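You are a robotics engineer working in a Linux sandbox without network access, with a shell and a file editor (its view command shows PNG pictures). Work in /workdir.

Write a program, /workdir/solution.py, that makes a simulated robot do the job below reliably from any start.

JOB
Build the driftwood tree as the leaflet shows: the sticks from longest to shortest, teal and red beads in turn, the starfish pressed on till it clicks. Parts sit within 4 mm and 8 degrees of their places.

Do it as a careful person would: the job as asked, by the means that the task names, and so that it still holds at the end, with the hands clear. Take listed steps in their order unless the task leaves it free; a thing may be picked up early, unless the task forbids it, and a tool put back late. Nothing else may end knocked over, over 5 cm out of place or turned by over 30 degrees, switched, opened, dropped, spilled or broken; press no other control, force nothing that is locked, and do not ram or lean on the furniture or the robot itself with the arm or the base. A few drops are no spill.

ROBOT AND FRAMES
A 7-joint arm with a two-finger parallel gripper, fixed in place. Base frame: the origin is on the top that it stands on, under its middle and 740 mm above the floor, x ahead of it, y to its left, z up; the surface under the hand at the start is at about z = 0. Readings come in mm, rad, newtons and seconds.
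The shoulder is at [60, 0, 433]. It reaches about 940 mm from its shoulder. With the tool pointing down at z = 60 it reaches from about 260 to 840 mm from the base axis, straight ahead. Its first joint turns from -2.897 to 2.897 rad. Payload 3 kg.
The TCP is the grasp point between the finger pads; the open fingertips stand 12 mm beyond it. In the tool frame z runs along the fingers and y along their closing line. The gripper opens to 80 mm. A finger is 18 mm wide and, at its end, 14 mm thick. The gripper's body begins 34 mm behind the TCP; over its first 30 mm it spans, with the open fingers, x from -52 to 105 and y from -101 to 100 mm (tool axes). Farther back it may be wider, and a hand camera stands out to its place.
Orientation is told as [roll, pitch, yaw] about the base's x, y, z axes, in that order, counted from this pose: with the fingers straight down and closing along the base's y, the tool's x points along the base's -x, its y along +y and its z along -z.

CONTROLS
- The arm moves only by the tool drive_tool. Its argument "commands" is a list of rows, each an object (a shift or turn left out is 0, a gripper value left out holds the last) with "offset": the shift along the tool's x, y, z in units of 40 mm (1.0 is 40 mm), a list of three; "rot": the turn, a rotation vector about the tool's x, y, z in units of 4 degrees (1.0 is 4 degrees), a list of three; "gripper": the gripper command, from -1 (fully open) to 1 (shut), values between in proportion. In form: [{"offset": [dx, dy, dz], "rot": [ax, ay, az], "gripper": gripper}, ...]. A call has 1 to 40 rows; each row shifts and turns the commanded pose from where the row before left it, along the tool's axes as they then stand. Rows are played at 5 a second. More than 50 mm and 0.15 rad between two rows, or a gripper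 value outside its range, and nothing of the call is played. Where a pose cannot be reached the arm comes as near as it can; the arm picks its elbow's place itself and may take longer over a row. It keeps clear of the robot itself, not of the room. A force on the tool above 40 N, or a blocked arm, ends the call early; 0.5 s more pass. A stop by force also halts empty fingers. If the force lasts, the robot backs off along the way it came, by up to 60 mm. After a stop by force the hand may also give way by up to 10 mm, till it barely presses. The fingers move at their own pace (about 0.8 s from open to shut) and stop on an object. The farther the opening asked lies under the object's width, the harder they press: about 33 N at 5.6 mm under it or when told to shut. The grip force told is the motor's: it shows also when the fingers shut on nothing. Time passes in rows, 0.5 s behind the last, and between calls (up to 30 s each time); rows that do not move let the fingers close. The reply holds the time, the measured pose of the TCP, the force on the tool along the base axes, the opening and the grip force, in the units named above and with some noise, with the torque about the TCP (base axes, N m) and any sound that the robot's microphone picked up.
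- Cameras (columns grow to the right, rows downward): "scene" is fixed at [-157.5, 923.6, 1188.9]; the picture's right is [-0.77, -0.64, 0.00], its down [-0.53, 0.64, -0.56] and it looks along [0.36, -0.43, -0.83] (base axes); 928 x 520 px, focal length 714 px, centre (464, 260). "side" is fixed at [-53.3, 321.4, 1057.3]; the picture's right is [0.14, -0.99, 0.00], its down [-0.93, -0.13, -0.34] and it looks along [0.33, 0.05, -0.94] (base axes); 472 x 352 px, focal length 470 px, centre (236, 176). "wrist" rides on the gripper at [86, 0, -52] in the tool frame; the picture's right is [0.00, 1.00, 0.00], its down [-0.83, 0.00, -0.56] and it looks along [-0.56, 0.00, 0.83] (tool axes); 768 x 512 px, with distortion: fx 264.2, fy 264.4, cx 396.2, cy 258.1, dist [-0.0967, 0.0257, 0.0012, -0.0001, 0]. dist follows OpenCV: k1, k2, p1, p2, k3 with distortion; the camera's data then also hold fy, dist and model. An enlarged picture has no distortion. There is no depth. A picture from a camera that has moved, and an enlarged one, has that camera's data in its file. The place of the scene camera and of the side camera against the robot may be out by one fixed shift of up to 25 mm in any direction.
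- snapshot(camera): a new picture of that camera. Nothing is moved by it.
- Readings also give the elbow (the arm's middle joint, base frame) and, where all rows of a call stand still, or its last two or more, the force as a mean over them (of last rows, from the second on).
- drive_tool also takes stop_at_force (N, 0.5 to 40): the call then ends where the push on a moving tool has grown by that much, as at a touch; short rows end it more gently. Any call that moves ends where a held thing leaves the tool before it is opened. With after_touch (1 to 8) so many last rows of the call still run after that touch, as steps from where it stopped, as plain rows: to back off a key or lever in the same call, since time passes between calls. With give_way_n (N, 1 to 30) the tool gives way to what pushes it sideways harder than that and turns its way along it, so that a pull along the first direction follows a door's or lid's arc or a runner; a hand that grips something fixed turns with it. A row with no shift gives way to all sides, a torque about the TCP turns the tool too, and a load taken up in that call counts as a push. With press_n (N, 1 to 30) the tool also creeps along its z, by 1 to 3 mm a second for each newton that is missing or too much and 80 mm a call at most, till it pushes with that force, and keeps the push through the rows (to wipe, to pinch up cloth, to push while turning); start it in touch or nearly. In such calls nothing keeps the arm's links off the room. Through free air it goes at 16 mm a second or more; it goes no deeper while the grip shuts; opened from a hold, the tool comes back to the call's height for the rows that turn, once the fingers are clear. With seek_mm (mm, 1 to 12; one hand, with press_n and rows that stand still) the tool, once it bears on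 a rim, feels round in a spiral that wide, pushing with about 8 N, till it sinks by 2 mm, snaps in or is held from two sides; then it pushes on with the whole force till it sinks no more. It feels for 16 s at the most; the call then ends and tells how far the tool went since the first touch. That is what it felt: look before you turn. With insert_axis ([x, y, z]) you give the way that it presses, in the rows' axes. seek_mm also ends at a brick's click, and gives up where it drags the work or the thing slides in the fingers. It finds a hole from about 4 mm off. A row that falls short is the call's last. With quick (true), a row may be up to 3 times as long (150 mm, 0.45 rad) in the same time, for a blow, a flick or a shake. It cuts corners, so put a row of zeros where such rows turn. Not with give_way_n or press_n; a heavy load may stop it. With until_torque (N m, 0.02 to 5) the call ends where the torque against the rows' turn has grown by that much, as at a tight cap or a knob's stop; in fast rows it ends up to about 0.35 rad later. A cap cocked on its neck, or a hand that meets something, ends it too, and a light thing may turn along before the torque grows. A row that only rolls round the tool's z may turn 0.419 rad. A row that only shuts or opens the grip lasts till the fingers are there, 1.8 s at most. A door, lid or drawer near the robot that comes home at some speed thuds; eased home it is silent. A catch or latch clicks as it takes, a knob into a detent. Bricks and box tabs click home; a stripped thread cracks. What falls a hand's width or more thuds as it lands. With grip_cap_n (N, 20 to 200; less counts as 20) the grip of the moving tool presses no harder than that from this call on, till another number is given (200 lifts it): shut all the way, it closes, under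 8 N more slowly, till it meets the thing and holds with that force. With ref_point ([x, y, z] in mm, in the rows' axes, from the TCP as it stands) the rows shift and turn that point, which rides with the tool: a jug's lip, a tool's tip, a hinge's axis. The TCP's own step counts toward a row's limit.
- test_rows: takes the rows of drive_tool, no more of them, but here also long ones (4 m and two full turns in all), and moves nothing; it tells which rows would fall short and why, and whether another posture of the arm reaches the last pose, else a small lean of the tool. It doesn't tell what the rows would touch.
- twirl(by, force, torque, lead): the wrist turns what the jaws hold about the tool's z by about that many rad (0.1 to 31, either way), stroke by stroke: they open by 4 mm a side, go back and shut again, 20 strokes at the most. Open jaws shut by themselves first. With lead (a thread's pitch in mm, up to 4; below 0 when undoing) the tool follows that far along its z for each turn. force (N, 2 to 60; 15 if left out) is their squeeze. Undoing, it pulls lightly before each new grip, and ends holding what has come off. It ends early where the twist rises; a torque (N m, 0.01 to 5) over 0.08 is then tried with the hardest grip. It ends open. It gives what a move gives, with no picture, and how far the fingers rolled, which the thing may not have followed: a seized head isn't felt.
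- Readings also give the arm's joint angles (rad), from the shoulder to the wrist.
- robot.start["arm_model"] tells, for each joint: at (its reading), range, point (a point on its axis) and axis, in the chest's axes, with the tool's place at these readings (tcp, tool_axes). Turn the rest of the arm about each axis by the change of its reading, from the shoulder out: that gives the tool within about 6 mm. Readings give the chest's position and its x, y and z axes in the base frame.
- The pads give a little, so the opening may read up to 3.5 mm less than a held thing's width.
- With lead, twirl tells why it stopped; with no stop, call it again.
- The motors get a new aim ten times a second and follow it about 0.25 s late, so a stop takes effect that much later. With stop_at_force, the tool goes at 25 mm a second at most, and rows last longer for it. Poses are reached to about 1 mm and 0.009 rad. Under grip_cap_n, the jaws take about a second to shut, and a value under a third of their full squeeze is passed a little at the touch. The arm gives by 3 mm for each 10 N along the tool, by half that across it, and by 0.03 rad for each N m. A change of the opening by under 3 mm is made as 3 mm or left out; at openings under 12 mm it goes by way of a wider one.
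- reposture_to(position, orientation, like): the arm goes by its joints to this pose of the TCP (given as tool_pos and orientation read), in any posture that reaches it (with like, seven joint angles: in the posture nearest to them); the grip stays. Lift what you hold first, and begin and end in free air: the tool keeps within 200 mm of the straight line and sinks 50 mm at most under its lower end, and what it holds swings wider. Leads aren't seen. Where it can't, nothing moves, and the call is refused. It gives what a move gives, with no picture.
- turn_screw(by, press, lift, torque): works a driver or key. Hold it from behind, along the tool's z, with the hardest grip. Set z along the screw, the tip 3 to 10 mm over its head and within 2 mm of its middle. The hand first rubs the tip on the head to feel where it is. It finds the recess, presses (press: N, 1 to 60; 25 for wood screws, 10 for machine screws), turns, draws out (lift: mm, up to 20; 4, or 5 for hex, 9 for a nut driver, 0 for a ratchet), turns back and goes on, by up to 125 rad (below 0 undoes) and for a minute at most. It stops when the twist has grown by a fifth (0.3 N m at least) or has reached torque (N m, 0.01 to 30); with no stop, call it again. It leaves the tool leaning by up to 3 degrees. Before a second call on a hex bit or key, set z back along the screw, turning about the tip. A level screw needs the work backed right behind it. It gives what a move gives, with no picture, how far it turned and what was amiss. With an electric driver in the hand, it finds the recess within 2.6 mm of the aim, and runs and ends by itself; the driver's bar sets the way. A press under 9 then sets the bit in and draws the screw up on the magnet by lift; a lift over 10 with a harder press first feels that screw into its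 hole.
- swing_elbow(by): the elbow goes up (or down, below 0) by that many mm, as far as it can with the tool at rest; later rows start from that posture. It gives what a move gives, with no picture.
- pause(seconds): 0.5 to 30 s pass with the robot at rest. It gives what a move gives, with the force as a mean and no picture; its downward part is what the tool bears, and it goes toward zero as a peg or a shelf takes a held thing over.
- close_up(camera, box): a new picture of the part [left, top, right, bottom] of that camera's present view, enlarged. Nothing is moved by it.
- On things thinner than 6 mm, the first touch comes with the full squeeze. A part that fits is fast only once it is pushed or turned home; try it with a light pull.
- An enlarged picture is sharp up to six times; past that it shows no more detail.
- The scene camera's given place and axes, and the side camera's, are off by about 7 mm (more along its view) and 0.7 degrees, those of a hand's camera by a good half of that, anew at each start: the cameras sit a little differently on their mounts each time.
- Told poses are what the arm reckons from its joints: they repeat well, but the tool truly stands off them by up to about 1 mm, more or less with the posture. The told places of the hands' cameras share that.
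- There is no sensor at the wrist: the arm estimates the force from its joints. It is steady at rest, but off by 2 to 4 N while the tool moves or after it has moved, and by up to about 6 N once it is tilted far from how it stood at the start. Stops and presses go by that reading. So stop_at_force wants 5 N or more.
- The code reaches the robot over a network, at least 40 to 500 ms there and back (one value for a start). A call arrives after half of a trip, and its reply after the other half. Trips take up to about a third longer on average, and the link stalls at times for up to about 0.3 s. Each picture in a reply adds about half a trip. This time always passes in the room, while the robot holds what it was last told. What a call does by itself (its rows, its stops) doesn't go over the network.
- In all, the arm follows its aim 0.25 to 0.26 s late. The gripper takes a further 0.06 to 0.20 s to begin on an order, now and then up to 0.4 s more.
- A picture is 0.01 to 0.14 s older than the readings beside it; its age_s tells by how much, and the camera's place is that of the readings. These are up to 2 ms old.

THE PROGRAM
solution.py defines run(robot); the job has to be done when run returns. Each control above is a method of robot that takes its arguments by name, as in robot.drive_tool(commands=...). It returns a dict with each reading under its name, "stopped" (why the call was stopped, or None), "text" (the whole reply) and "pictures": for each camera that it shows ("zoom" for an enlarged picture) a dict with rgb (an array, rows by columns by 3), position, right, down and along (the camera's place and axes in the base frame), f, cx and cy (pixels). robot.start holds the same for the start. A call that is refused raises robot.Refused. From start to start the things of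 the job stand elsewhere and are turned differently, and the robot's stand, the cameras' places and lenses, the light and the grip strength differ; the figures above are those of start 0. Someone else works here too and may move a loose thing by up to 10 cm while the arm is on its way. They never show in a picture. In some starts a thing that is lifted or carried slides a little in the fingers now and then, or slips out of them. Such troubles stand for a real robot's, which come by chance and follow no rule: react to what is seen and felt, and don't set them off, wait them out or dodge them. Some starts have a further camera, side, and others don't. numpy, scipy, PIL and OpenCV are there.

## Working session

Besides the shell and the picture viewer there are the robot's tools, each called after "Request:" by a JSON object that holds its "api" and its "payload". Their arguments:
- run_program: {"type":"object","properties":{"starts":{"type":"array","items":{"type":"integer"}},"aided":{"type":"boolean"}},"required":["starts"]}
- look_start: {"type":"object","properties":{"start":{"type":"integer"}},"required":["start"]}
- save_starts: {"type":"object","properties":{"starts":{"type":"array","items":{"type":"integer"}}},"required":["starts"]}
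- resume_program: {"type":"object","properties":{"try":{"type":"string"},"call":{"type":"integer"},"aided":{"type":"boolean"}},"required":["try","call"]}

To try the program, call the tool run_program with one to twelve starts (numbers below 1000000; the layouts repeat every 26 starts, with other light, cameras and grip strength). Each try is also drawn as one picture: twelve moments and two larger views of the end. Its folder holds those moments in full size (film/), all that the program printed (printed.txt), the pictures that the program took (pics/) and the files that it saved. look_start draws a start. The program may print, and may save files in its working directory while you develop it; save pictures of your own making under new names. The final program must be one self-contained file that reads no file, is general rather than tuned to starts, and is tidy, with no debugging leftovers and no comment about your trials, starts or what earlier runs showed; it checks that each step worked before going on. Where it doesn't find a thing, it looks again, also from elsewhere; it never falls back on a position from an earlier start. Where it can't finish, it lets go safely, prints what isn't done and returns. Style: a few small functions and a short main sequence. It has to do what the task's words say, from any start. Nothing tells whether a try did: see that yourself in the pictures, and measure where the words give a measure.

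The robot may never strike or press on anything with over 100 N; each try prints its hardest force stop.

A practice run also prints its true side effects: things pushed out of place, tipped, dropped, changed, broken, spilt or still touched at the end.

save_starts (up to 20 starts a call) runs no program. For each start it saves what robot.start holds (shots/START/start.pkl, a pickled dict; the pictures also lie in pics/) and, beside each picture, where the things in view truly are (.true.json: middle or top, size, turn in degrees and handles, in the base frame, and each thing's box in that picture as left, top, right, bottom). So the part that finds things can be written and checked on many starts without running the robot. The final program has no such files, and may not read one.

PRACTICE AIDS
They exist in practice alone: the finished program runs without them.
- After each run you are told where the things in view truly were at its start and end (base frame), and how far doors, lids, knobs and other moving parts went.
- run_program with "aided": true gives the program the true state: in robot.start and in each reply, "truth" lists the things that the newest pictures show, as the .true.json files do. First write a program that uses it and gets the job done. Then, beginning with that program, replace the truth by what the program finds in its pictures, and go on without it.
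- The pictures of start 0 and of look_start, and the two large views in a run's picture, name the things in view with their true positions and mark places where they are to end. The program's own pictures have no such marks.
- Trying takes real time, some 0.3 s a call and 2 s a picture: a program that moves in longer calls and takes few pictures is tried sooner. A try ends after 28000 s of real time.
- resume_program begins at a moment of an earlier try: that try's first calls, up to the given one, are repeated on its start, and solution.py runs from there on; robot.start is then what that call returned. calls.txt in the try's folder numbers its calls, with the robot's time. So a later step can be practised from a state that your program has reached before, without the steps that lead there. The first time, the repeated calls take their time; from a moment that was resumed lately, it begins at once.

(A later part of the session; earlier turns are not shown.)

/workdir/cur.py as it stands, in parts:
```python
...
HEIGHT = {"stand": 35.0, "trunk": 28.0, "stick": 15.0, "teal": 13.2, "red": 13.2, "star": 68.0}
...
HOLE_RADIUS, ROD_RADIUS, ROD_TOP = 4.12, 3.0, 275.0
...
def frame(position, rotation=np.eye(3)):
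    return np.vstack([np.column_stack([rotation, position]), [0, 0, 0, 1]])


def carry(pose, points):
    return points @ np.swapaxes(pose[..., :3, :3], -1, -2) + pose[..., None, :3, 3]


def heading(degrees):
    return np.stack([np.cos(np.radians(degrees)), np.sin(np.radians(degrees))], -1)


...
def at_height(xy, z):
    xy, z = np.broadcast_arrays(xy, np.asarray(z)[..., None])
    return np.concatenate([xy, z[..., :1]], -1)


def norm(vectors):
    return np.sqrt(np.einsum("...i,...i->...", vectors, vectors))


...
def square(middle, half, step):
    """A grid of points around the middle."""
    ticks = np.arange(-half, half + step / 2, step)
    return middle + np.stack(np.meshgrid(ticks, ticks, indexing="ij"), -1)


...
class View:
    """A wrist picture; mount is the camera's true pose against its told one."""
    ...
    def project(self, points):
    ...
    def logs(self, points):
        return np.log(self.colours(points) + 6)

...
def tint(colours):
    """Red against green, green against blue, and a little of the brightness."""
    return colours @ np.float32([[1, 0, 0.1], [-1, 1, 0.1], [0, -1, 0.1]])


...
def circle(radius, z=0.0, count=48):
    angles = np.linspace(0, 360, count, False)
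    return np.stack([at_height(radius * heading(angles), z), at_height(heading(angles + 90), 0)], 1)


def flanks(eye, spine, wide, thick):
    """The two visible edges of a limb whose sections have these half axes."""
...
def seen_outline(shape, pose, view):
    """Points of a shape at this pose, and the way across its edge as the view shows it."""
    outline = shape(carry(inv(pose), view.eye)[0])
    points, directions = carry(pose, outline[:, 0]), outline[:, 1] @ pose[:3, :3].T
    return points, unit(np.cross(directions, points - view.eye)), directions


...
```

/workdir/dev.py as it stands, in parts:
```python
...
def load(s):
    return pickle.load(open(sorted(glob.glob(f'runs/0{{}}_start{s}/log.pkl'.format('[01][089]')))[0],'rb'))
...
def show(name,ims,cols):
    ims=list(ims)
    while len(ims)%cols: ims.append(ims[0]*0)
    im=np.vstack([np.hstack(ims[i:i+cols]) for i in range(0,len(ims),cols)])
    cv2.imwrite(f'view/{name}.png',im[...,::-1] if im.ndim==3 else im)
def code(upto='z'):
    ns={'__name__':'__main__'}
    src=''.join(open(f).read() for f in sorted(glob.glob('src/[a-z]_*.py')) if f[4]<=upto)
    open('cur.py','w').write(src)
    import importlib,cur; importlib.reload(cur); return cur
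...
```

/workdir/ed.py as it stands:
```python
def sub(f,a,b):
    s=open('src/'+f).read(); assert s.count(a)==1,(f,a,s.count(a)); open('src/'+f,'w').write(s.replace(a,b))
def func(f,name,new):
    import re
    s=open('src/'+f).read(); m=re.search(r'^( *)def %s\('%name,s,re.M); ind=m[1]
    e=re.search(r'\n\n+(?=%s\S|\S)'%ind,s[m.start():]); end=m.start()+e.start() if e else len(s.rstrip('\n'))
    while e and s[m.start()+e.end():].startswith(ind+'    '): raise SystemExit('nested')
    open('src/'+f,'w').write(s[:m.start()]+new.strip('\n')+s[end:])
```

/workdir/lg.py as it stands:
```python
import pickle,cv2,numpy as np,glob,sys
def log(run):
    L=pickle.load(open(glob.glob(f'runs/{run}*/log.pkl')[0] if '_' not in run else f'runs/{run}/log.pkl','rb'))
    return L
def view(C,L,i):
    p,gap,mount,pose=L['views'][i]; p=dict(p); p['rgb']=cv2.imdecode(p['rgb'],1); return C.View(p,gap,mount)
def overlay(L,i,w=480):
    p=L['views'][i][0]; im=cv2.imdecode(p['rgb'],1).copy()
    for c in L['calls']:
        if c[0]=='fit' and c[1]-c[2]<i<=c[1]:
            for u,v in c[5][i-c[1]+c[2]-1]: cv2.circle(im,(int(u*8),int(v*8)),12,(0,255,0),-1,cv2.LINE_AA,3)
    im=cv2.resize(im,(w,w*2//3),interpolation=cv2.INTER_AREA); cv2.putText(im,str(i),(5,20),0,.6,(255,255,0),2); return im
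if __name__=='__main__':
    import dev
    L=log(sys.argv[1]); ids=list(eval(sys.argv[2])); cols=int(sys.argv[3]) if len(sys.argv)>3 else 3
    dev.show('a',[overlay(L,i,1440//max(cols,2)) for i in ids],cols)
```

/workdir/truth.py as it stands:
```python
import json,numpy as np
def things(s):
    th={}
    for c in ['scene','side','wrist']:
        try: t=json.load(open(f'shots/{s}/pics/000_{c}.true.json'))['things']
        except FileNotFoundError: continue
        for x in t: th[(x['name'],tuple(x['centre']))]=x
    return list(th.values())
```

View /workdir/view/a.png

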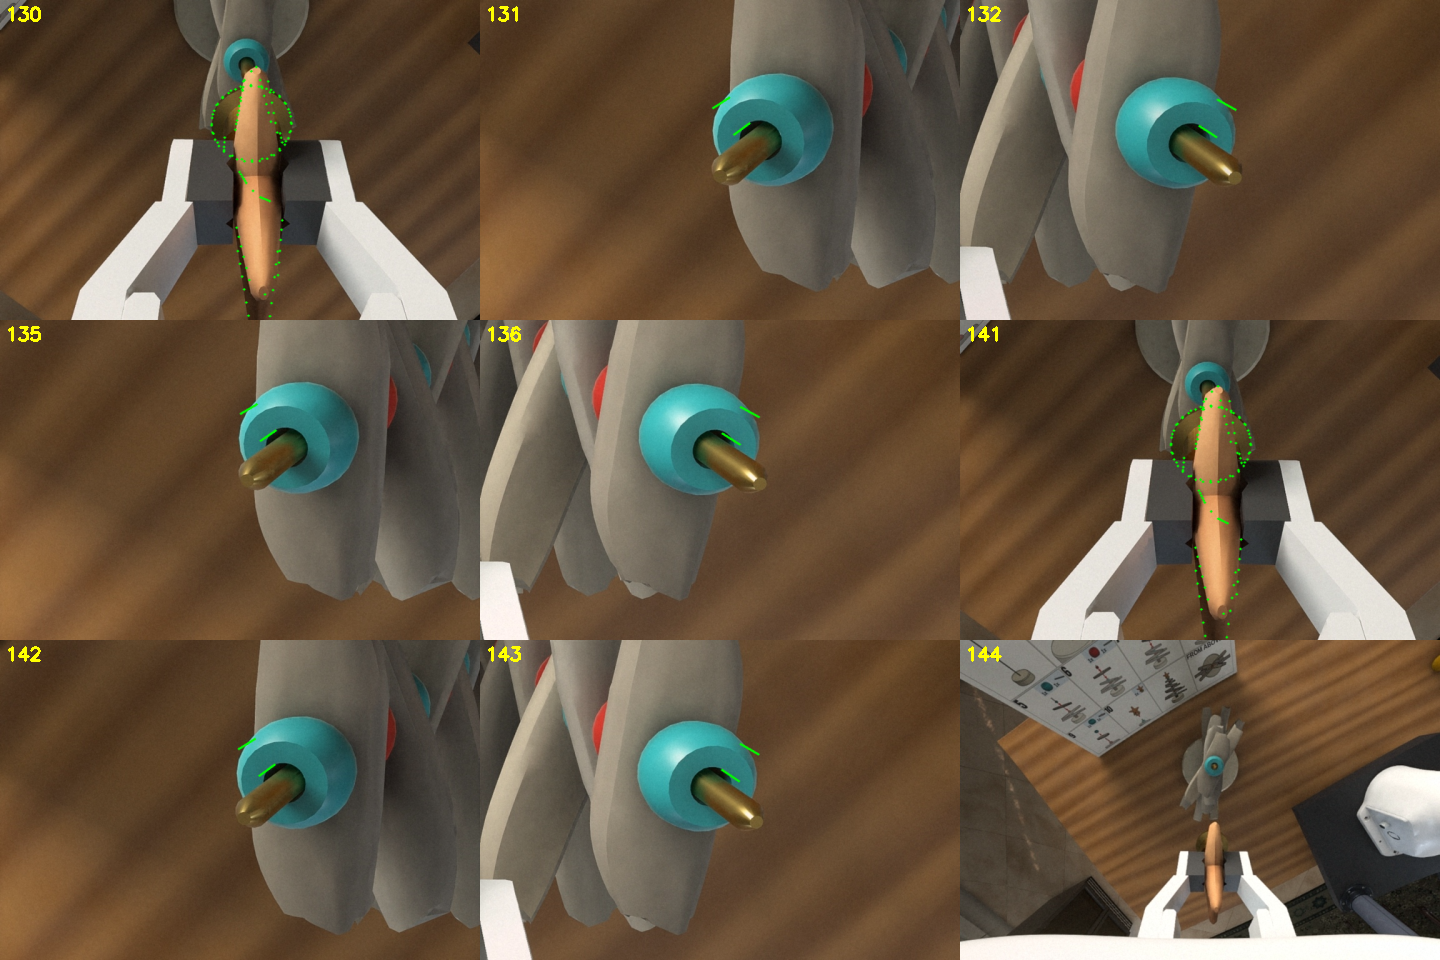

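```bash
cd /workdir; cat dev.py | head -40; cat t5.py | head -40; nproc; ls runs/01[2-9]*/log.pkl runs/02*/log.pkl; python3 - <<'E'
import lg
L=lg.log('020_start25')
print(L['truth'][131])
E
```

```text
import glob,pickle,cv2,numpy as np
from truth import things
def load(s):
    return pickle.load(open(sorted(glob.glob(f'runs/0{{}}_start{s}/log.pkl'.format('[01][089]')))[0],'rb'))
def project(p,P):
    d=P-p['position']; z=np.maximum(d@p['along'],1e-3); x=d@p['right']/z; y=d@p['down']/z
    if 'dist' in p:
        k1,k2,p1,p2,_=p['dist']; r=x*x+y*y; k=1+k1*r+k2*r*r
        x,y=x*k+2*p1*x*y+p2*(r+2*x*x), y*k+p1*(r+2*y*y)+2*p2*x*y
    return np.stack([x*p['f']+p['cx'],y*p.get('fy',p['f'])+p['cy']],-1)
def flat(p,c,half,res,z=0):
    g=np.arange(-half,half+res/2,res); X,Y=np.meshgrid(c[0]+g,c[1]+g,indexing='ij')
    uv=project(p,np.stack([X,Y,0*X+z],-1)).astype('f4')
    return cv2.remap(p['rgb'],uv[...,0],uv[...,1],cv2.INTER_CUBIC)
def show(name,ims,cols):
    ims=list(ims)
    while len(ims)%cols: ims.append(ims[0]*0)
    im=np.vstack([np.hstack(ims[i:i+cols]) for i in range(0,len(ims),cols)])
    cv2.imwrite(f'view/{name}.png',im[...,::-1] if im.ndim==3 else im)
def code(upto='z'):
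    ns={'__name__':'__main__'}
    src=''.join(open(f).read() for f in sorted(glob.glob('src/[a-z]_*.py')) if f[4]<=upto)
    open('cur.py','w').write(src)
    import importlib,cur; importlib.reload(cur); return cur
def load2(s):
    return pickle.load(open(sorted(glob.glob(f'runs/*_start{s}/log.pkl'),key=lambda f:f[5:8] not in PAIRS)[0],'rb'))
PAIRS=('010',)
def truth_parts(s):
    out=[]
    for t in things(s):
        n=t['name']; k={'stone tree stand':'stand','trunk piece':'trunk','driftwood stick':'stick','teal bead':'teal','red bead':'red'}.get(n)
        if k: out.append((k,np.array(t['centre'][:2],float),t))
    return out
def true_mount(C,s,pics):
    T=[t for t in truth_parts(s) if t[0]!='stand']; V=[C.View(p,80,np.eye(4)) for r,p in pics]; obs=[]
    for v in V:
        for q in C.parts_in(C.Plan(v)):
            d=[np.linalg.norm(q.xy-t[1]) for t in T]; i=np.argmin(d)
            if d[i]<22 and T[i][0]==q.kind: obs.append((v,v.project(np.r_[q.xy,C.HEIGHT[q.kind]]),np.r_[T[i][1],C.HEIGHT[q.kind]]))
    def res(m):
import os; os.environ['OMP_NUM_THREADS']='1'
import dev,pickle,numpy as np,sys,cv2
from multiprocessing import Pool
cv2.setNumThreads(1)
C=dev.code(); H=pickle.load(open('view/held.pkl','rb'))
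_fit=C.fit; S=[]
def fit(*a):
    r=_fit(*a); S.append(r); return r
C.fit=fit
def one(k):
    run,i,kind,n,(p,gap,mount,_),meant,t,tilt=H[k]; p=dict(p); p['rgb']=cv2.imdecode(p['rgb'],1); v=C.View(p,gap,mount)
    S.clear(); r=10*(kind!='stick')
    ok=C.hole_fit(v,kind,meant,np.array([3,3,2,r,r,0])) is not None; pose,share=max(S,key=lambda x:x[1])
    d=(np.linalg.inv(meant)@pose)[:3,3]; tl=np.degrees(np.arccos(min(pose[2,2],1)))
    mid=C.carry(pose,C.HEIGHT[kind]/2*C.Z)[0]
    im=p['rgb'].copy()
    for u,w in v.project(C.seen_outline(C.partial(C.upright_outline,kind),pose,v)[0]): cv2.circle(im,(int(u*8),int(w*8)),16,(0,255,0),-1,cv2.LINE_AA,3)
    im=cv2.resize(im,(360,240),interpolation=cv2.INTER_AREA); cv2.putText(im,str(k),(5,20),0,.6,(255,255,0),2)
    return dict(k=k,run=run,i=i,kind=kind,n=n,ok=ok,share=share,d=d,tilt=tl,true=t and t['tilt'],err=t and mid-t['centre'],im=im,gt=tilt)
R=Pool(2).map(one,range(len(H)),8)
pickle.dump(R,open('view/heldR.pkl','wb'))
for kind in ('trunk','teal','red','stick'):
    r=[x for x in R if x['kind']==kind]; D=np.array([x['d'] for x in r]); E=np.array([x['err'] for x in r if x['true'] is not None])
    print(kind,len(r),'share',np.round(np.percentile([x['share'] for x in r],[0,5,50]),2),'d med',np.round(np.median(D,0),2),'mad',np.round(np.median(abs(D-np.median(D,0)),0),2),'tilt',np.round(np.percentile([x['tilt'] for x in r],[50,80]),1),'err',np.round(E.mean(0),1),np.round(E.std(0),1))
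for x in R:
    if not x['ok'] or np.linalg.norm(x['d'])>2.5 or x['tilt']>5 or (x['true'] or 0)>4: print(x['k'],x['run'],x['i'],x['kind'],x['n'],x['gt'],x['ok'],round(x['share'],2),np.round(x['d'],1),round(x['tilt']),x['true'],None if x['err'] is None else np.round(x['err'],1))
2
runs/012_start1/log.pkl
runs/013_start0/log.pkl
runs/013_start2/log.pkl
runs/013_start3/log.pkl
runs/013_start5/log.pkl
runs/013_start6/log.pkl
runs/014_start0/log.pkl
runs/014_start1/log.pkl
runs/014_start3/log.pkl
runs/014_start4/log.pkl
runs/014_start5/log.pkl
runs/014_start6/log.pkl
runs/014_start7/log.pkl
runs/014_start8/log.pkl
runs/015_start0/log.pkl
runs/015_start5/log.pkl
runs/016_start2/log.pkl
runs/016_start8/log.pkl
runs/017_start2/log.pkl
runs/018_start2/log.pkl
runs/019_start2/log.pkl
runs/020_start1/log.pkl
runs/020_start13/log.pkl
runs/020_start17/log.pkl
runs/020_start21/log.pkl
runs/020_start25/log.pkl
runs/020_start3/log.pkl
runs/020_start6/log.pkl
runs/020_start9/log.pkl
runs/021_start17/log.pkl
runs/022_start17/log.pkl
[{'name': 'stone tree stand', 'centre': [331.0, 336.0, 137.0], 'size': [140.0, 140.0, 274.0], 'yaw': -87.0, 'tilt': 0, 'foot_top_z': [0.0, 275.0]}, {'name': 'trunk piece', 'centre': [332.0, 336.0, 49.0], 'size': [31.0, 31.0, 28.0], 'yaw': -80.0, 'tilt': 0, 'foot_top_z': [35.0, 63.0]}, {'name': 'driftwood stick', 'centre': [330.0, 335.0, 70.0], 'size': [258.0, 29.0, 15.0], 'yaw': 133.0, 'tilt': 0, 'foot_top_z': [63.0, 78.0]}, {'name': 'teal bead', 'centre': [331.0, 336.0, 140.0], 'size': [22.0, 22.0, 13.0], 'yaw': 74.0, 'tilt': 0, 'foot_top_z': [133.0, 146.0]}, {'name': 'driftwood stick', 'centre': [332.0, 337.0, 98.0], 'size': [228.0, 28.0, 15.0], 'yaw': -24.0, 'tilt': 0, 'foot_top_z': [91.0, 106.0]}, {'name': 'red bead', 'centre': [331.0, 335.0, 168.0], 'size':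 [22.0, 22.0, 13.0], 'yaw': -50.0, 'tilt': 0, 'foot_top_z': [161.0, 174.0]}, {'name': 'driftwood stick', 'centre': [332.0, 336.0, 126.0], 'size': [198.0, 27.0, 15.0], 'yaw': -67.0, 'tilt': 0, 'foot_top_z': [118.0, 133.0]}, {'name': 'teal bead', 'centre': [331.0, 336.0, 84.0], 'size': [22.0, 22.0, 13.0], 'yaw': -97.0, 'tilt': 0, 'foot_top_z': [78.0, 91.0]}, {'name': 'driftwood stick', 'centre': [331.0, 337.0, 154.0], 'size': [168.0, 27.0, 15.0], 'yaw': -34.0, 'tilt': 0, 'foot_top_z': [146.0, 161.0]}, {'name': 'red bead', 'centre': [332.0, 336.0, 223.0], 'size': [22.0, 22.0, 13.0], 'yaw': -173.0, 'tilt': 0, 'foot_top_z': [217.0, 230.0]}, {'name': 'driftwood stick', 'centre': [332.0, 336.0, 182.0], 'size': [138.0, 29.0, 15.0], 'yaw': 110.0, 'tilt': 0, 'foot_top_z': [174.0, 189.0]}, {'name': 'teal bead', 'centre': [331.0, 336.0, 251.0], 'size': [22.0, 22.0, 13.0], 'yaw': 97.0, 'tilt': 0, 'foot_top_z': [245.0, 258.0]}, {'name': 'driftwood stick', 'centre': [330.0, 336.0, 209.0], 'size': [108.0, 27.0, 15.0], 'yaw': 150.0, 'tilt': 0, 'foot_top_z': [202.0, 217.0]}, {'name': 'red bead', 'centre': [331.0, 337.0, 112.0], 'size': [22.0, 22.0, 13.0], 'yaw': -45.0, 'tilt': 0, 'foot_top_z': [106.0, 119.0]}, {'name': 'driftwood stick', 'centre': [332.0, 336.0, 237.0], 'size': [78.0, 27.0, 15.0], 'yaw': -54.0, 'tilt': 0, 'foot_top_z': [230.0, 245.0]}, {'name': 'teal bead', 'centre': [330.0, 336.0, 195.0], 'size': [22.0, 22.0, 13.0], 'yaw': 90.0, 'tilt': 0, 'foot_top_z': [189.0, 202.0]}]
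```

```bash
cd /workdir; cat > rodset.py <<'E'
import glob,pickle,re,numpy as np,lg
out=[]
for f in sorted(glob.glob('runs/*/log.pkl')):
    run=f.split('/')[1]
    if run<'013' or run[:3] in('017','018','019','021','022'): continue
    try: L=pickle.load(open(f,'rb'))
    except Exception: continue
    if not isinstance(L,dict) or 'views' not in L: continue
    n=0
    for line in open(f'runs/{run}/debug.txt'):
        if re.search(r' thread \(.*->',line): n+=1
        m=re.search(r'rod_fit \(\) -> (.*) \[.*view (\d+)',line)
        if m:
            i=int(m[2]); T=None
            for k in (i,i-1):
                T=T or L['truth'].get(k)
            if not T: continue
            st=[t for t in T if 'stand' in t['name']]
            if not st: continue
            out.append((run,i,min(n,15),L['views'][i-1],L['views'][i],np.array(st[0]['centre'][:2]),m[1]))
pickle.dump(out,open('view/rod.pkl','wb')); print(len(out)); 
from collections import Counter
print(Counter(o[0] for o in out)); print(Counter(o[2] for o in out))
E
python3 rodset.py
```

```text
Traceback (most recent call last):
  File "/workdir/rodset.py", line 16, in <module>
    T=T or L['truth'].get(k)
           ~^^^^^^^^^
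KeyError: 'truth'
```

```bash
cd /workdir; python3 - <<'E'
s=open('rodset.py').read()
s=s.replace("""            for k in (i,i-1):
                T=T or L['truth'].get(k)
            if not T: continue
            st=[t for t in T if 'stand' in t['name']]
            if not st: continue
            out.append((run,i,min(n,15),L['views'][i-1],L['views'][i],np.array(st[0]['centre'][:2]),m[1]))
""","""            for k in (i,i-1):
                T=T or L.get('truth',{}).get(k)
            st=[t for t in T or [] if 'stand' in t['name']]
            if st: xy=np.array(st[0]['centre'][:2])
            elif m[1]!='None': xy=np.array([float(x) for x in m[1].strip('[] ').split()])
            else: continue
            out.append((run,i,min(n,15),L['views'][i-1],L['views'][i],xy,m[1]))
""")
open('rodset.py','w').write(s)
E
python3 rodset.py
python3 - <<'E'
import pickle,dev,numpy as np,cv2
C=dev.code(); D=pickle.load(open('view/rod.pkl','rb'))
ims=[]
for o in D[3::17][:24]:
    p,gap,mount,_=o[4]; p=dict(p); p['rgb']=cv2.imdecode(p['rgb'],1); v=C.View(p,gap,mount)
    u,w=v.project(np.r_[o[5],270]).astype(int); h=int(p['f']*13/np.linalg.norm(v.eye-np.r_[o[5],270]))
    im=cv2.copyMakeBorder(p['rgb'],300,300,300,300,0)[w+300-h:w+300+h,u+300-h:u+300+h]; im=cv2.resize(im,(240,240),interpolation=cv2.INTER_CUBIC); cv2.putText(im,f'{o[0][2:]} {o[2]}',(5,20),0,.5,(255,255,0),1); ims.append(im)
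dev.show('a',ims,6)
E
```

```text
204
Counter({'020_start25': 37, '015_start0': 17, '020_start9': 17, '013_start2': 16, '020_start1': 16, '020_start21': 16, '020_start3': 16, '020_start6': 16, '020_start17': 14, '015_start5': 10, '013_start0': 7, '013_start3': 7, '013_start5': 7, '013_start6': 7, '020_start13': 1})
Counter({15: 29, 0: 15, 1: 15, 2: 15, 3: 14, 4: 14, 5: 14, 6: 14, 7: 10, 8: 10, 10: 10, 9: 9, 11: 9, 12: 9, 13: 9, 14: 8})
```

View /workdir/view/a.png

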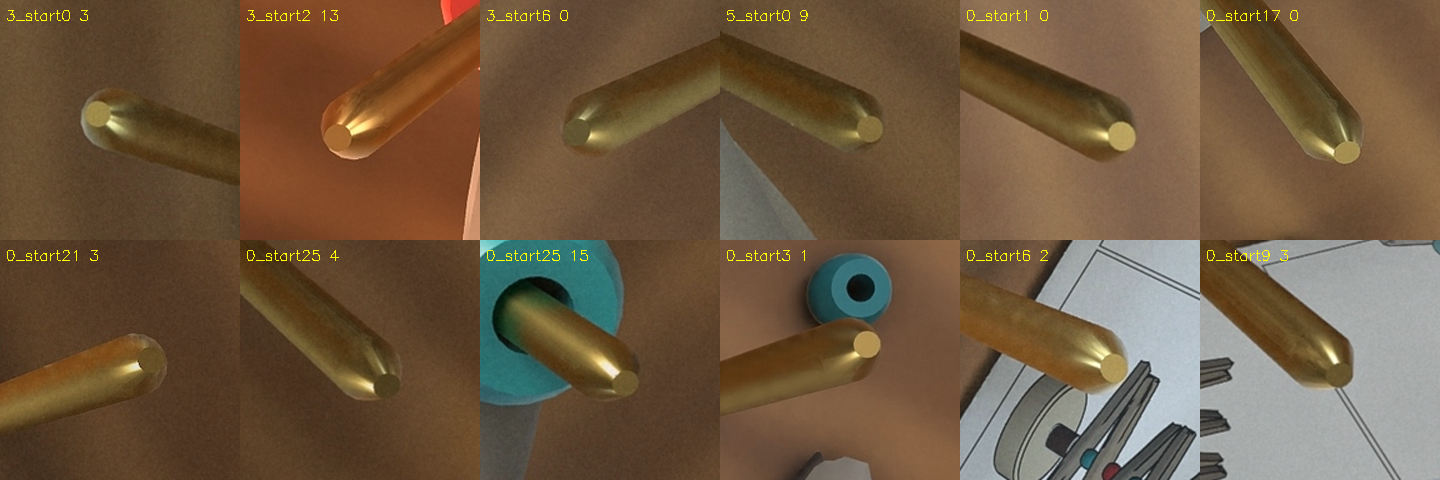

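```bash
cd /workdir; cat > t9.py <<'E'
import os; os.environ['OMP_NUM_THREADS']='1'
import dev,pickle,numpy as np,sys,cv2,time
from multiprocessing import Pool
cv2.setNumThreads(1)
C=dev.code(); D=pickle.load(open('view/rod.pkl','rb'))
if len(sys.argv)>2: exec(open(sys.argv[2]).read(),C.__dict__)
OFF=float(sys.argv[1])
_fit=C.fit; S=[]
def fit(*a):
    r=_fit(*a); S.append(r); return r
C.fit=fit
tops=np.cumsum([35]+[C.HEIGHT[k] for k,_ in C.STEPS])
def V(o):
    p,gap,mount,_=o; p=dict(p); p['rgb']=cv2.imdecode(p['rgb'],1); return C.View(p,gap,mount)
def one(k):
    run,i,n,a,b,xy,old=D[k]; S.clear(); t=time.process_time()
    r=C.rod_fit([V(a),V(b)],xy+OFF*C.heading(137.5*k),max(tops[n]+4,245))
    sh=[(s,np.linalg.norm(p[:2,3]-xy)) for p,s in S]
    return dict(k=k,run=run,i=i,n=n,err=None if r is None else r-xy,good=max([s for s,d in sh if d<2.5],default=0),bad=max([s for s,d in sh if d>=2.5],default=0),t=time.process_time()-t,
       old=None if old=='None' or r is None else r-np.array([float(x) for x in old.strip('[] ').split()]))
R=Pool(2).map(one,range(len(D)),8)
print('time',np.mean([x['t'] for x in R]),'none',sum(x['err'] is None for x in R),'wrong',sum(x['err'] is not None and np.linalg.norm(x['err'])>2.5 for x in R))
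for name,r in (('low',[x for x in R if x['n']<15]),('star',[x for x in R if x['n']==15])):
    print(name,'good',np.round(np.percentile([x['good'] for x in r],[0,2,10,50]),2),'bad',np.round(np.percentile([x['bad'] for x in r],[50,90,98,100]),2),'vs old',np.round(np.percentile([np.linalg.norm(x['old']) for x in r if x['old'] is not None] or [0],[50,90,100]),2))
if OFF<17:
  for x in [x for x in R if x['err'] is None or np.linalg.norm(x['err'])>2.5][:25]: print(x['k'],x['run'],x['i'],x['n'],x['err'],round(x['good'],2),round(x['bad'],2))
E
python3 t9.py 5 | cut -c1-150
cat > /tmp/r1.py <<'E'
def rod_fit(views, xy, lowest):
    def shape(eye):
        return np.concatenate([flanks(eye, np.outer(np.linspace(lowest - ROD_TOP, -4.5, 12), Z), ROD_RADIUS * X, ROD_RADIUS * Y), circle(1.3, 0, 12)])
    shifts, score = at_height(square(xy, 16, 0.5), ROD_TOP), 1
    for view in views:
        points, across, _ = seen_outline(shape, frame(at_height(xy, ROD_TOP)), view)
        inner, outer = (view.logs(points - at_height(xy, ROD_TOP) + side * across + shifts[..., None, :]) for side in (-0.5, 0.5))
        contrast = np.minimum(norm((inner - outer).reshape(*shifts.shape[:2], 3, 4, 3, 3).mean(4)), 0.5).mean(3).min(2)
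        score = score * contrast * np.clip(0.1 + (tint(inner - outer) @ (-1, 1, 0)).mean(2), 0.02, 0.3)
    score *= score == ndimage.maximum_filter(score, 7)
    guesses = [*shifts.reshape(-1, 3)[np.argsort(-score.ravel())[:5]]]
    pose, share = max((fit(views, shape, frame(guess), np.array([2, 2, 0, 0, 0, 0]), (0.8, 0.5)) for guess in guesses), key=lambda pair: pair[1])
    return pose[:2, 3] if share > 0.55 else None
E
python3 t9.py 5 /tmp/r1.py | cut -c1-150
```

```text
time 0.12772195526470595 none 21 wrong 4
low good [0.   0.59 0.77 0.93] bad [0.   0.   0.   0.82] vs old [0.01 0.03 0.5 ]
star good [0. 0. 0. 0.] bad [0.37 0.54 0.59 0.61] vs old [0.01 0.53 0.57]
31 013_start5 29 1 None 0.44 0
67 015_start5 77 5 [ 2.64002509 -1.05429954] 0 0.82
133 020_start25 132 15 None 0 0.28
134 020_start25 136 15 None 0 0.38
135 020_start25 143 15 None 0 0.37
136 020_start25 147 15 None 0 0.38
137 020_start25 158 15 None 0 0.39
138 020_start25 162 15 None 0 0.31
139 020_start25 183 15 None 0 0.35
140 020_start25 187 15 None 0 0.39
141 020_start25 194 15 [ 5.39658393 -4.46274184] 0 0.61
142 020_start25 198 15 None 0 0.37
143 020_start25 205 15 None 0 0.37
144 020_start25 209 15 None 0 0.39
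145 020_start25 230 15 None 0 0.34
146 020_start25 234 15 None 0 0.29
147 020_start25 241 15 [ 4.35384518 -4.88852227] 0 0.55
148 020_start25 252 15 [ 5.36554838 -4.960995  ] 0 0.57
149 020_start25 256 15 None 0 0.34
150 020_start25 277 15 None 0 0.4
151 020_start25 281 15 None 0 0.37
152 020_start25 288 15 None 0 0.54
153 020_start25 292 15 None 0 0.38
154 020_start25 299 15 None 0 0.41
197 020_start9 92 10 None 0 0.05
time 0.42998775844117665 none 26 wrong 4
low good [0.   0.47 0.65 0.78] bad [0.36 0.49 0.57 0.63] vs old [0.02 0.12 3.36]
star good [0.   0.   0.   0.46] bad [0.49 0.56 0.61 0.61] vs old [0.21 2.16 5.91]
31 013_start5 29 1 None 0 0.33
49 015_start0 66 4 None 0.53 0.43
63 015_start5 40 1 None 0.51 0.32
111 020_start21 91 9 None 0.51 0.49
133 020_start25 132 15 None 0.31 0.47
134 020_start25 136 15 None 0.46 0.5
135 020_start25 143 15 None 0 0.46
136 020_start25 147 15 None 0.27 0.5
137 020_start25 158 15 None 0 0.47
138 020_start25 162 15 [-0.31946361 -2.59092428] 0.47 0.56
139 020_start25 183 15 None 0 0.47
140 020_start25 187 15 None 0.51 0.54
141 020_start25 194 15 None 0.5 0.39
142 020_start25 198 15 None 0.47 0.4
143 020_start25 205 15 None 0.32 0.51
144 020_start25 209 15 None 0.49 0.5
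145 020_start25 230 15 None 0.27 0.45
146 020_start25 234 15 None 0.28 0.47
147 020_start25 241 15 [-0.59441251 -2.67834367] 0.29 0.61
148 020_start25 252 15 None 0.51 0.5
149 020_start25 256 15 [2.7845606  0.51114055] 0.41 0.55
150 020_start25 277 15 None 0 0.49
151 020_start25 281 15 None 0.23 0.53
152 020_start25 288 15 None 0.42 0.47
153 020_start25 292 15 None 0.48 0.42
```

```bash
cd /workdir; cat > /tmp/v.py <<'E'
import pickle,dev,numpy as np,cv2
C=dev.code(); D=pickle.load(open('view/rod.pkl','rb'))
def V(o):
    p,gap,mount,_=o; p=dict(p); p['rgb']=cv2.imdecode(p['rgb'],1); return C.View(p,gap,mount)
def shape(eye):
    return np.concatenate([C.flanks(eye, np.outer(np.linspace(-10.6, -4.5, 12), C.Z), 3 * C.X, 3 * C.Y), C.circle(1.3, 0, 12),C.circle(3,-3.7,24)])
ims=[]
for k in (20,173,188,133,135,31):
    o=D[k]; vs=[V(o[3]),V(o[4])]
    xy=o[5] if o[6]=='None' else np.array([float(x) for x in o[6].strip('[] ').split()])
    if k in(133,135): xy=np.array([331.,336.])
    pose=C.frame(np.r_[xy,275])
    for v in vs:
        p=v.picture; u,w=v.project(np.r_[xy,270]).astype(int); h=int(p['f']*10/np.linalg.norm(v.eye-np.r_[xy,270]))
        im=cv2.copyMakeBorder(p['rgb'],300,300,300,300,0)[w+300-h:w+300+h,u+300-h:u+300+h]; im=cv2.resize(im,(360,360),interpolation=cv2.INTER_CUBIC)
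        for a in (v.project(C.seen_outline(shape,pose,v)[0])-[u-h,w-h]+.5)*180/h-.5: cv2.circle(im,(int(a[0]*8),int(a[1]*8)),10,(0,255,0),-1,cv2.LINE_AA,3)
        cv2.putText(im,f'{k} {o[0][2:]} {o[2]}',(5,20),0,.5,(255,255,0),1); ims.append(im)
dev.show('a',ims,4)
E
PYTHONPATH=. python3 /tmp/v.py
```

```text
Traceback (most recent call last):
  File "/tmp/v.py", line 1, in <module>
    import pickle,dev,numpy as np,cv2
  File "/workdir/dev.py", line 1, in <module>
    import glob,pickle,cv2,numpy as np
ModuleNotFoundError: No module named 'cv2'
```

View /workdir/view/a.png

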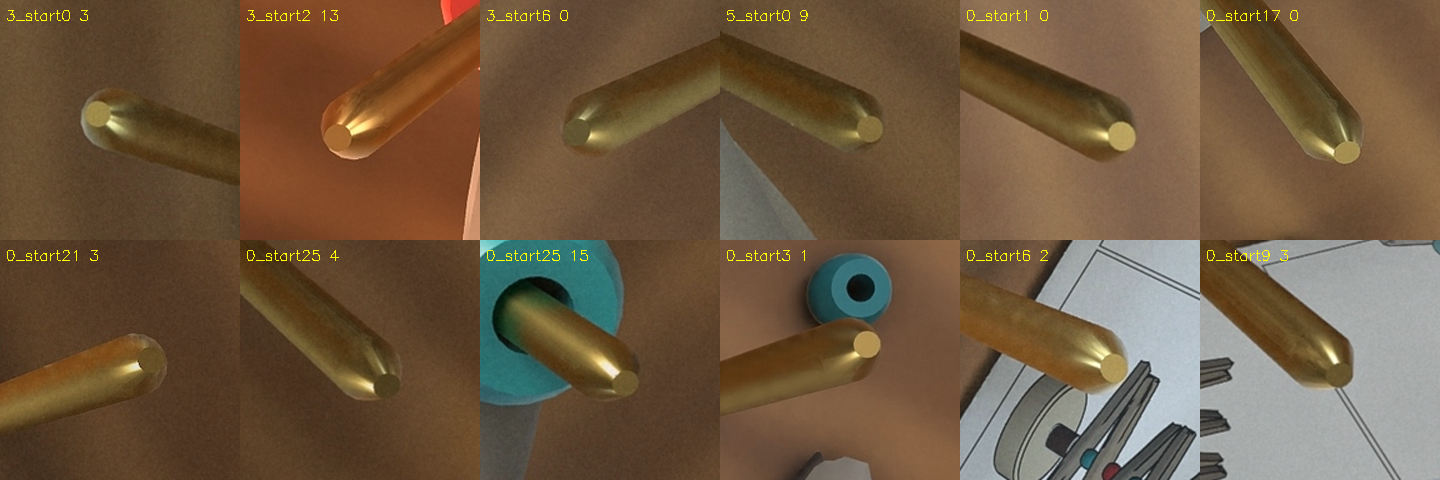

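```bash
cd /workdir; python3 - < /tmp/v.py
```

```text
(no output)
```

View /workdir/view/a.png

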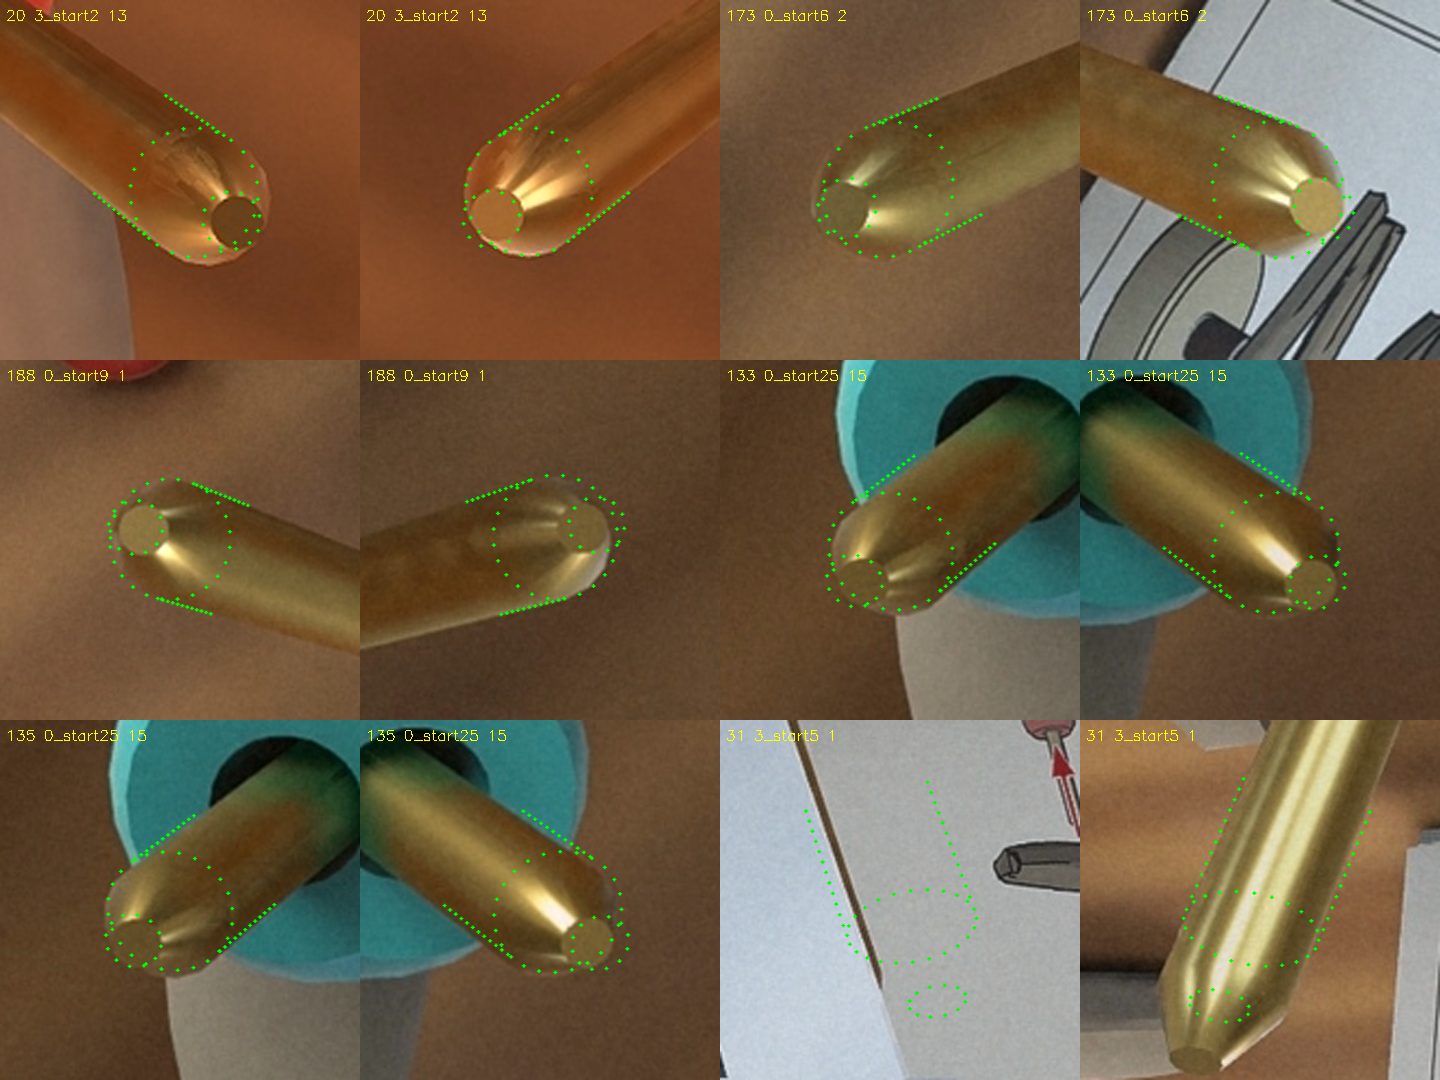

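```bash
cd /workdir; for w in "(0,1,0)" "(-0.4,1,0)"; do for k in 1 4; do
cat > /tmp/r1.py <<E
def rod_fit(views, xy, lowest):
    def shape(eye):
        return flanks(eye, np.outer(np.linspace(lowest - ROD_TOP, -4.5, 12), Z), ROD_RADIUS * X, ROD_RADIUS * Y)
    shifts, score = at_height(square(xy, 16, 0.5), ROD_TOP), 1
    for view in views:
        points, across, _ = seen_outline(shape, frame(at_height(xy, ROD_TOP)), view)
        inner, outer = (view.logs(points - at_height(xy, ROD_TOP) + side * across + shifts[..., None, :]) for side in (-0.5, 0.5))
        contrast = np.minimum(norm((inner - outer).reshape(*shifts.shape[:2], 2, 4, 3, 3).mean(4)), 0.5).mean(3).min(2)
        score = score * contrast * np.clip(0.1 + (tint(inner - outer) @ $w).mean(2), 0.02, 0.3)
    score *= score == ndimage.maximum_filter(score, 7)
    guesses = [*shifts.reshape(-1, 3)[np.argsort(-score.ravel())[:$k]]]
    pose, share = max((fit(views, shape, frame(guess), np.array([2, 2, 0, 0, 0, 0]), (0.8, 0.5)) for guess in guesses), key=lambda pair: pair[1])
    return pose[:2, 3] if share > 0.55 else None
E
echo $w $k; python3 t9.py 5 /tmp/r1.py | cut -c1-150 | head -12; done; done
```

```text
(0,1,0) 1
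time 0.11068955766176472 none 2 wrong 1
low good [0.   0.6  0.77 0.93] bad [0.   0.   0.   0.82] vs old [0.01 0.03 0.5 ]
star good [0.75 0.76 0.92 1.  ] bad [0. 0. 0. 0.] vs old [0.27 7.23 7.34]
31 013_start5 29 1 None 0.34 0
67 015_start5 77 5 [ 2.64002509 -1.05429954] 0 0.82
197 020_start9 92 10 None 0 0.05
(0,1,0) 4
time 0.28711699127450974 none 2 wrong 1
low good [0.   0.6  0.77 0.93] bad [0.46 0.62 0.69 0.85] vs old [0.01 0.04 0.82]
star good [0.75 0.76 0.92 1.  ] bad [0.66 0.72 0.75 0.75] vs old [0.27 7.23 7.34]
31 013_start5 29 1 None 0.34 0.4
67 015_start5 77 5 [ 2.6483246  -1.05107704] 0 0.85
197 020_start9 92 10 None 0 0.15
(-0.4,1,0) 1
time 0.11292342778921573 none 2 wrong 1
low good [0.   0.59 0.77 0.93] bad [0.   0.   0.   0.82] vs old [0.01 0.03 0.5 ]
star good [0.75 0.76 0.93 1.  ] bad [0. 0. 0. 0.] vs old [0.16 7.23 7.34]
31 013_start5 29 1 None 0.34 0
67 015_start5 77 5 [ 2.64002509 -1.05429954] 0 0.82
197 020_start9 92 10 None 0 0.05
(-0.4,1,0) 4
time 0.26391036232843135 none 2 wrong 1
low good [0.   0.59 0.77 0.93] bad [0.46 0.62 0.67 0.85] vs old [0.01 0.04 0.82]
star good [0.75 0.76 0.93 1.  ] bad [0.66 0.71 0.73 0.75] vs old [0.16 7.23 7.34]
31 013_start5 29 1 None 0.34 0.4
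67 015_start5 77 5 [ 2.6483246  -1.05107704] 0 0.85
197 020_start9 92 10 None 0 0.12
```

```bash
cd /workdir; cat > /tmp/r2.py <<E
INFO=[]
def rod_fit(views, xy, lowest):
    def shape(eye):
        return flanks(eye, np.outer(np.linspace(lowest - ROD_TOP, -4.5, 12), Z), ROD_RADIUS * X, ROD_RADIUS * Y)
    shifts, score = at_height(square(xy, 16, 0.5), ROD_TOP), 1
    for view in views:
        points, across, _ = seen_outline(shape, frame(at_height(xy, ROD_TOP)), view)
        inner, outer = (view.logs(points - at_height(xy, ROD_TOP) + side * across + shifts[..., None, :]) for side in (-0.5, 0.5))
        contrast = np.minimum(norm((inner - outer).reshape(*shifts.shape[:2], 2, 4, 3, 3).mean(4)), 0.5).mean(3).min(2)
        score = score * contrast * np.clip(0.1 + tint(inner - outer)[..., 1].mean(2), 0.02, 0.3)
    guess = shifts.reshape(-1, 3)[score.argmax()]
    pose, share = fit(views, shape, frame(guess), np.array([2, 2, 0, 0, 0, 0]), (0.8, 0.5))
    tip, tshare = fit(views, lambda eye: circle(1.15, 0, 16), pose, np.array([.5, .5, 1, 0, 0, 0]), (0.7, 0.4))
    gb=[tint(v.logs(carry(pose,np.outer(np.linspace(-6,0,7),Z))))[:,1].mean() for v in views]
    return pose[:2,3], share, tshare, score.max(), (tip-pose)[:3,3], min(gb)
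E
cat > /tmp/e.py <<'E'
import os; os.environ['OMP_NUM_THREADS']='1'
import dev,pickle,numpy as np,sys,cv2,time
from multiprocessing import Pool
cv2.setNumThreads(1)
C=dev.code(); D=pickle.load(open('view/rod.pkl','rb')); exec(open('/tmp/r2.py').read(),C.__dict__)
tops=np.cumsum([35]+[C.HEIGHT[k] for k,_ in C.STEPS])
def V(o):
    p,gap,mount,_=o; p=dict(p); p['rgb']=cv2.imdecode(p['rgb'],1); return C.View(p,gap,mount)
def one(a):
    k,OFF=a; run,i,n,a,b,xy,old=D[k]
    r=C.rod_fit([V(a),V(b)],xy+OFF*C.heading(137.5*k+OFF*40),max(tops[n]+4,245))
    return np.r_[np.linalg.norm(r[0]-xy),r[1],r[2],r[3],r[4],r[5],n]
R=np.array(Pool(2).map(one,[(k,o) for o in (5,25,28) for k in range(len(D))],8))
np.set_printoptions(precision=4,suppress=True,linewidth=150)
g=R[R[:,0]<3]; b=R[R[:,0]>=3]; print(len(g),len(b))
print(np.percentile(g,[0,1,5,50,95],axis=0)); print(np.percentile(b,[50,90,95,99,100],axis=0))
print(b[b[:,1]>.55])
E
python3 - < /tmp/e.py
```

```text
204 408
[[ 0.0012  0.5911  0.2605  0.0014 -0.5247 -0.5242 -1.636   0.3569  0.    ]
 [ 0.0014  0.6193  0.3444  0.0045 -0.3275 -0.391  -1.2779  0.3891  0.    ]
 [ 0.0049  0.6684  0.5183  0.0066 -0.2287 -0.2183 -1.0652  0.4089  0.    ]
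 [ 0.5162  0.9339  0.8194  0.0177 -0.0054 -0.0258 -0.2325  0.5032  6.5   ]
 [ 1.354   0.9972  0.9413  0.0225  0.2585  0.2424  0.9279  0.6665 15.    ]]
[[18.0421  0.2674  0.1797  0.0005  0.      0.      0.      0.1979  7.    ]
 [37.3359  0.4334  0.3103  0.0014  0.2451  0.2571  0.3833  0.4317 15.    ]
 [40.1509  0.4717  0.3677  0.0019  0.3241  0.3327  0.499   0.4841 15.    ]
 [44.5353  0.5817  0.4291  0.0027  0.5     0.4663  0.7532  0.5627 15.    ]
 [47.8756  0.6835  0.4779  0.0088  0.7615  0.5552  1.2542  0.5912 15.    ]]
[[ 3.605   0.6835  0.2707  0.0006  0.332   0.0518  0.0701 -0.0067 15.    ]
 [ 4.9317  0.5873  0.2916  0.002  -0.0776 -0.1342  0.1996  0.377   0.    ]
 [ 7.7335  0.6226  0.1786  0.0005  0.0295  0.0537  0.2466  0.4365  9.    ]
 [ 9.0205  0.5837  0.1454  0.0009 -0.1102 -0.1723 -0.2023  0.0776 15.    ]
 [ 3.431   0.5889  0.1993  0.005  -0.1135  0.3119 -0.0253  0.3812 15.    ]
 [15.7278  0.5543  0.2342  0.0027  0.2777 -0.3992  0.1968  0.3418  6.    ]]
```

```bash
cd /workdir; cat >> /tmp/e.py <<'E'
print(np.sort(g[:,1]+g[:,2])[:12], np.sort(b[:,1]+b[:,2])[-12:])
E
python3 - < /tmp/e.py | tail -2; grep -nE "held|thread \(|LOST|TROUBLE|stick198" runs/020_start1/debug.txt | grep -n -A14 "pick (<stick198" | cut -c1-170 | head -60
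```

```text
 [15.7278  0.5543  0.2342  0.0027  0.2777 -0.3992  0.1968  0.3418  6.    ]]
[0.8891 1.1181 1.1879 1.2024 1.2521 1.2889 1.3072 1.3227 1.329  1.3347 1.345  1.3568] [0.8113 0.8136 0.8143 0.8203 0.8548 0.8635 0.8646 0.8789 0.8842 0.9501 0.9541 0.9578]
28:167:  493.3 pick (<stick198 [186.  742.3] -151>) -> True [0.3s, view 58]
29-170:  500.6 held () -> <grasp at [13.8  0.  16.4] rv [ 0.2 35.4 -0.3] w 25.5> [0.1s, view 59]
30-175:  503.8 held () -> <grasp at [13.9 -0.3 16.4] rv [ 0.2 35.4 -0.3] w 25.5> [0.2s, view 62]
31-177:  517.0 thread () -> None [0.7s, view 62]
32-179:  519.6 add (<stick198 [186.  742.3] -151>) -> None [5.7s, view 63]
33-194:  550.0 held () -> <grasp at [ 2.5  0.1 14.4] rv [-0.4 42.5 -0.1] w 20.0> [1.1s, view 66]
34-203:  554.1 held () -> <grasp at [ 2.7 -0.8 13.7] rv [-0.4 42.5 -0.1] w 20.0> [1.0s, view 69]
35-205:  570.8 thread () -> None [2.4s, view 69]
36-218:  612.6 held () -> <grasp at [14.9 -0.1 16.1] rv [-0.1 24.7  0.4] w 24.8> [0.2s, view 73]
37-223:  616.0 held () -> <grasp at [14.7 -0.5 16.2] rv [-0.1 24.7  0.4] w 24.8> [0.2s, view 76]
38-225:  629.0 thread () -> None [0.7s, view 76]
39-242:  665.3 held () -> <grasp at [-1.8 -0.1 18. ] rv [-0.1 41.7 -0.2] w 20.0> [0.6s, view 80]
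40-251:  669.0 held () -> <grasp at [-2.2 -1.3 18. ] rv [-0.1 41.7 -0.2] w 20.0> [0.9s, view 83]
41-253:  682.4 thread () -> None [1.9s, view 83]
42-263:  723.6    reply stopped in row 11: the held thing left the tool; the commanded pose is now the measured one thud [435.0, 104.2, 220.0] [0.9, 0.4, 1.4] 0.0 []
```

```bash
cd /workdir; python3 - <<'E'
from ed import *
func('d_fit.py','rod_fit','''
def rod_fit(views, xy, lowest):
    """Where the rod stands, by its flanks above the lowest height and its flat tip in views from two sides; or None."""
    def shape(eye):
        return flanks(eye, np.outer(np.linspace(lowest - ROD_TOP, -4.5, 12), Z), ROD_RADIUS * X, ROD_RADIUS * Y)

    shifts, score = at_height(square(0, 16, 0.5).reshape(-1, 2), 0), 1
    for view in views:
        points, across, _ = seen_outline(shape, frame(at_height(xy, ROD_TOP)), view)
        inner, outer = (view.logs(points + side * across + shifts[:, None]) for side in (-0.5, 0.5))
        contrast = np.minimum(norm((inner - outer).reshape(len(shifts), 2, 4, 3, 3).mean(3)), 0.5).mean(2).min(1)
        score = score * contrast * np.clip(0.1 + tint(inner - outer)[..., 1].mean(1), 0.02, 0.3)
    pose = frame(at_height(xy, ROD_TOP) + shifts[np.argmax(score)])
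    pose, share = fit(views, shape, pose, np.array([2, 2, 0, 0, 0, 0]), (0.8, 0.5))
    _, tip = fit(views, lambda eye: circle(1.15, 0, 16), pose, np.array([0.5, 0.5, 1, 0, 0, 0]), (0.7, 0.4))
    return pose[:2, 3] if share + tip > 1 else None
''')
E
python3 t9.py 5; cat > yaws.py <<'E'
import lg,sys,numpy as np,re
FAN = {258: 2, 228: 23, 198: -18, 168: 13, 138: -20, 108: 15, 78: -3}
run=sys.argv[1]; L=lg.log(run); txt=open(f'runs/{run}/debug.txt').read()
d=float(re.search(r'best_direction \(\) -> (\S+)',txt)[1]); last=None; cur={}
when={int(m[2]):m[1] for m in re.finditer(r'^ *([\d.]+) .*view (\d+)\]',txt,re.M)}
st=None
for k,T in sorted(L['truth'].items()):
    for t in T or []:
        if 'stand' in t['name']: st=t; cur['stand']=(t['yaw'],t['centre'][:2])
    for t in T or []:
        if st and 'stick' in t['name'] and np.hypot(*np.subtract(t['centre'],st['centre'])[:2])<6 and t['centre'][2]<250:
            l=min(FAN,key=lambda l:abs(l-t['size'][0])); cur[l]=round((t['yaw']-FAN[l]-d+90)%180-90)
    if cur!=last: print(k,when.get(k),cur); last=dict(cur)
E
python3 yaws.py 020_start1
```

```text
time 0.15468371559313732 none 3 wrong 1
low good [0.   0.65 0.81 0.93] bad [0.   0.   0.   0.82] vs old [0.01 0.03 0.5 ]
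star good [0.75 0.76 0.92 1.  ] bad [0. 0. 0. 0.] vs old [0.27 7.23 7.34]
31 013_start5 29 1 None 0.34 0
67 015_start5 77 5 [ 2.64002509 -1.05429954] 0 0.82
176 020_start6 88 5 None 0.61 0
197 020_start9 92 10 None 0 0.05
0 None {'stand': (-163.0, [94.0, 386.0])}
34 297.8 {'stand': (-163.0, [94.0, 386.0]), 258: -1}
49 418.8 {'stand': (-163.0, [94.0, 386.0]), 258: -1, 228: 2}
63 519.6 {'stand': (-163.0, [94.0, 386.0]), 258: -1, 228: 2, 198: -11}
77 635.2 {'stand': (-163.0, [94.0, 386.0]), 258: -1, 228: 2, 198: -11, 168: 1}
97 812.9 {'stand': (-163.0, [94.0, 386.0]), 258: -1, 228: 2, 198: -11, 168: 1, 138: -2}
111 921.9 {'stand': (-163.0, [94.0, 386.0]), 258: -1, 228: 2, 198: -11, 168: 1, 138: -2, 108: 3}
125 1039.3 {'stand': (-163.0, [94.0, 386.0]), 258: -1, 228: 2, 198: -11, 168: 1, 138: -2, 108: 3, 78: -3}
```

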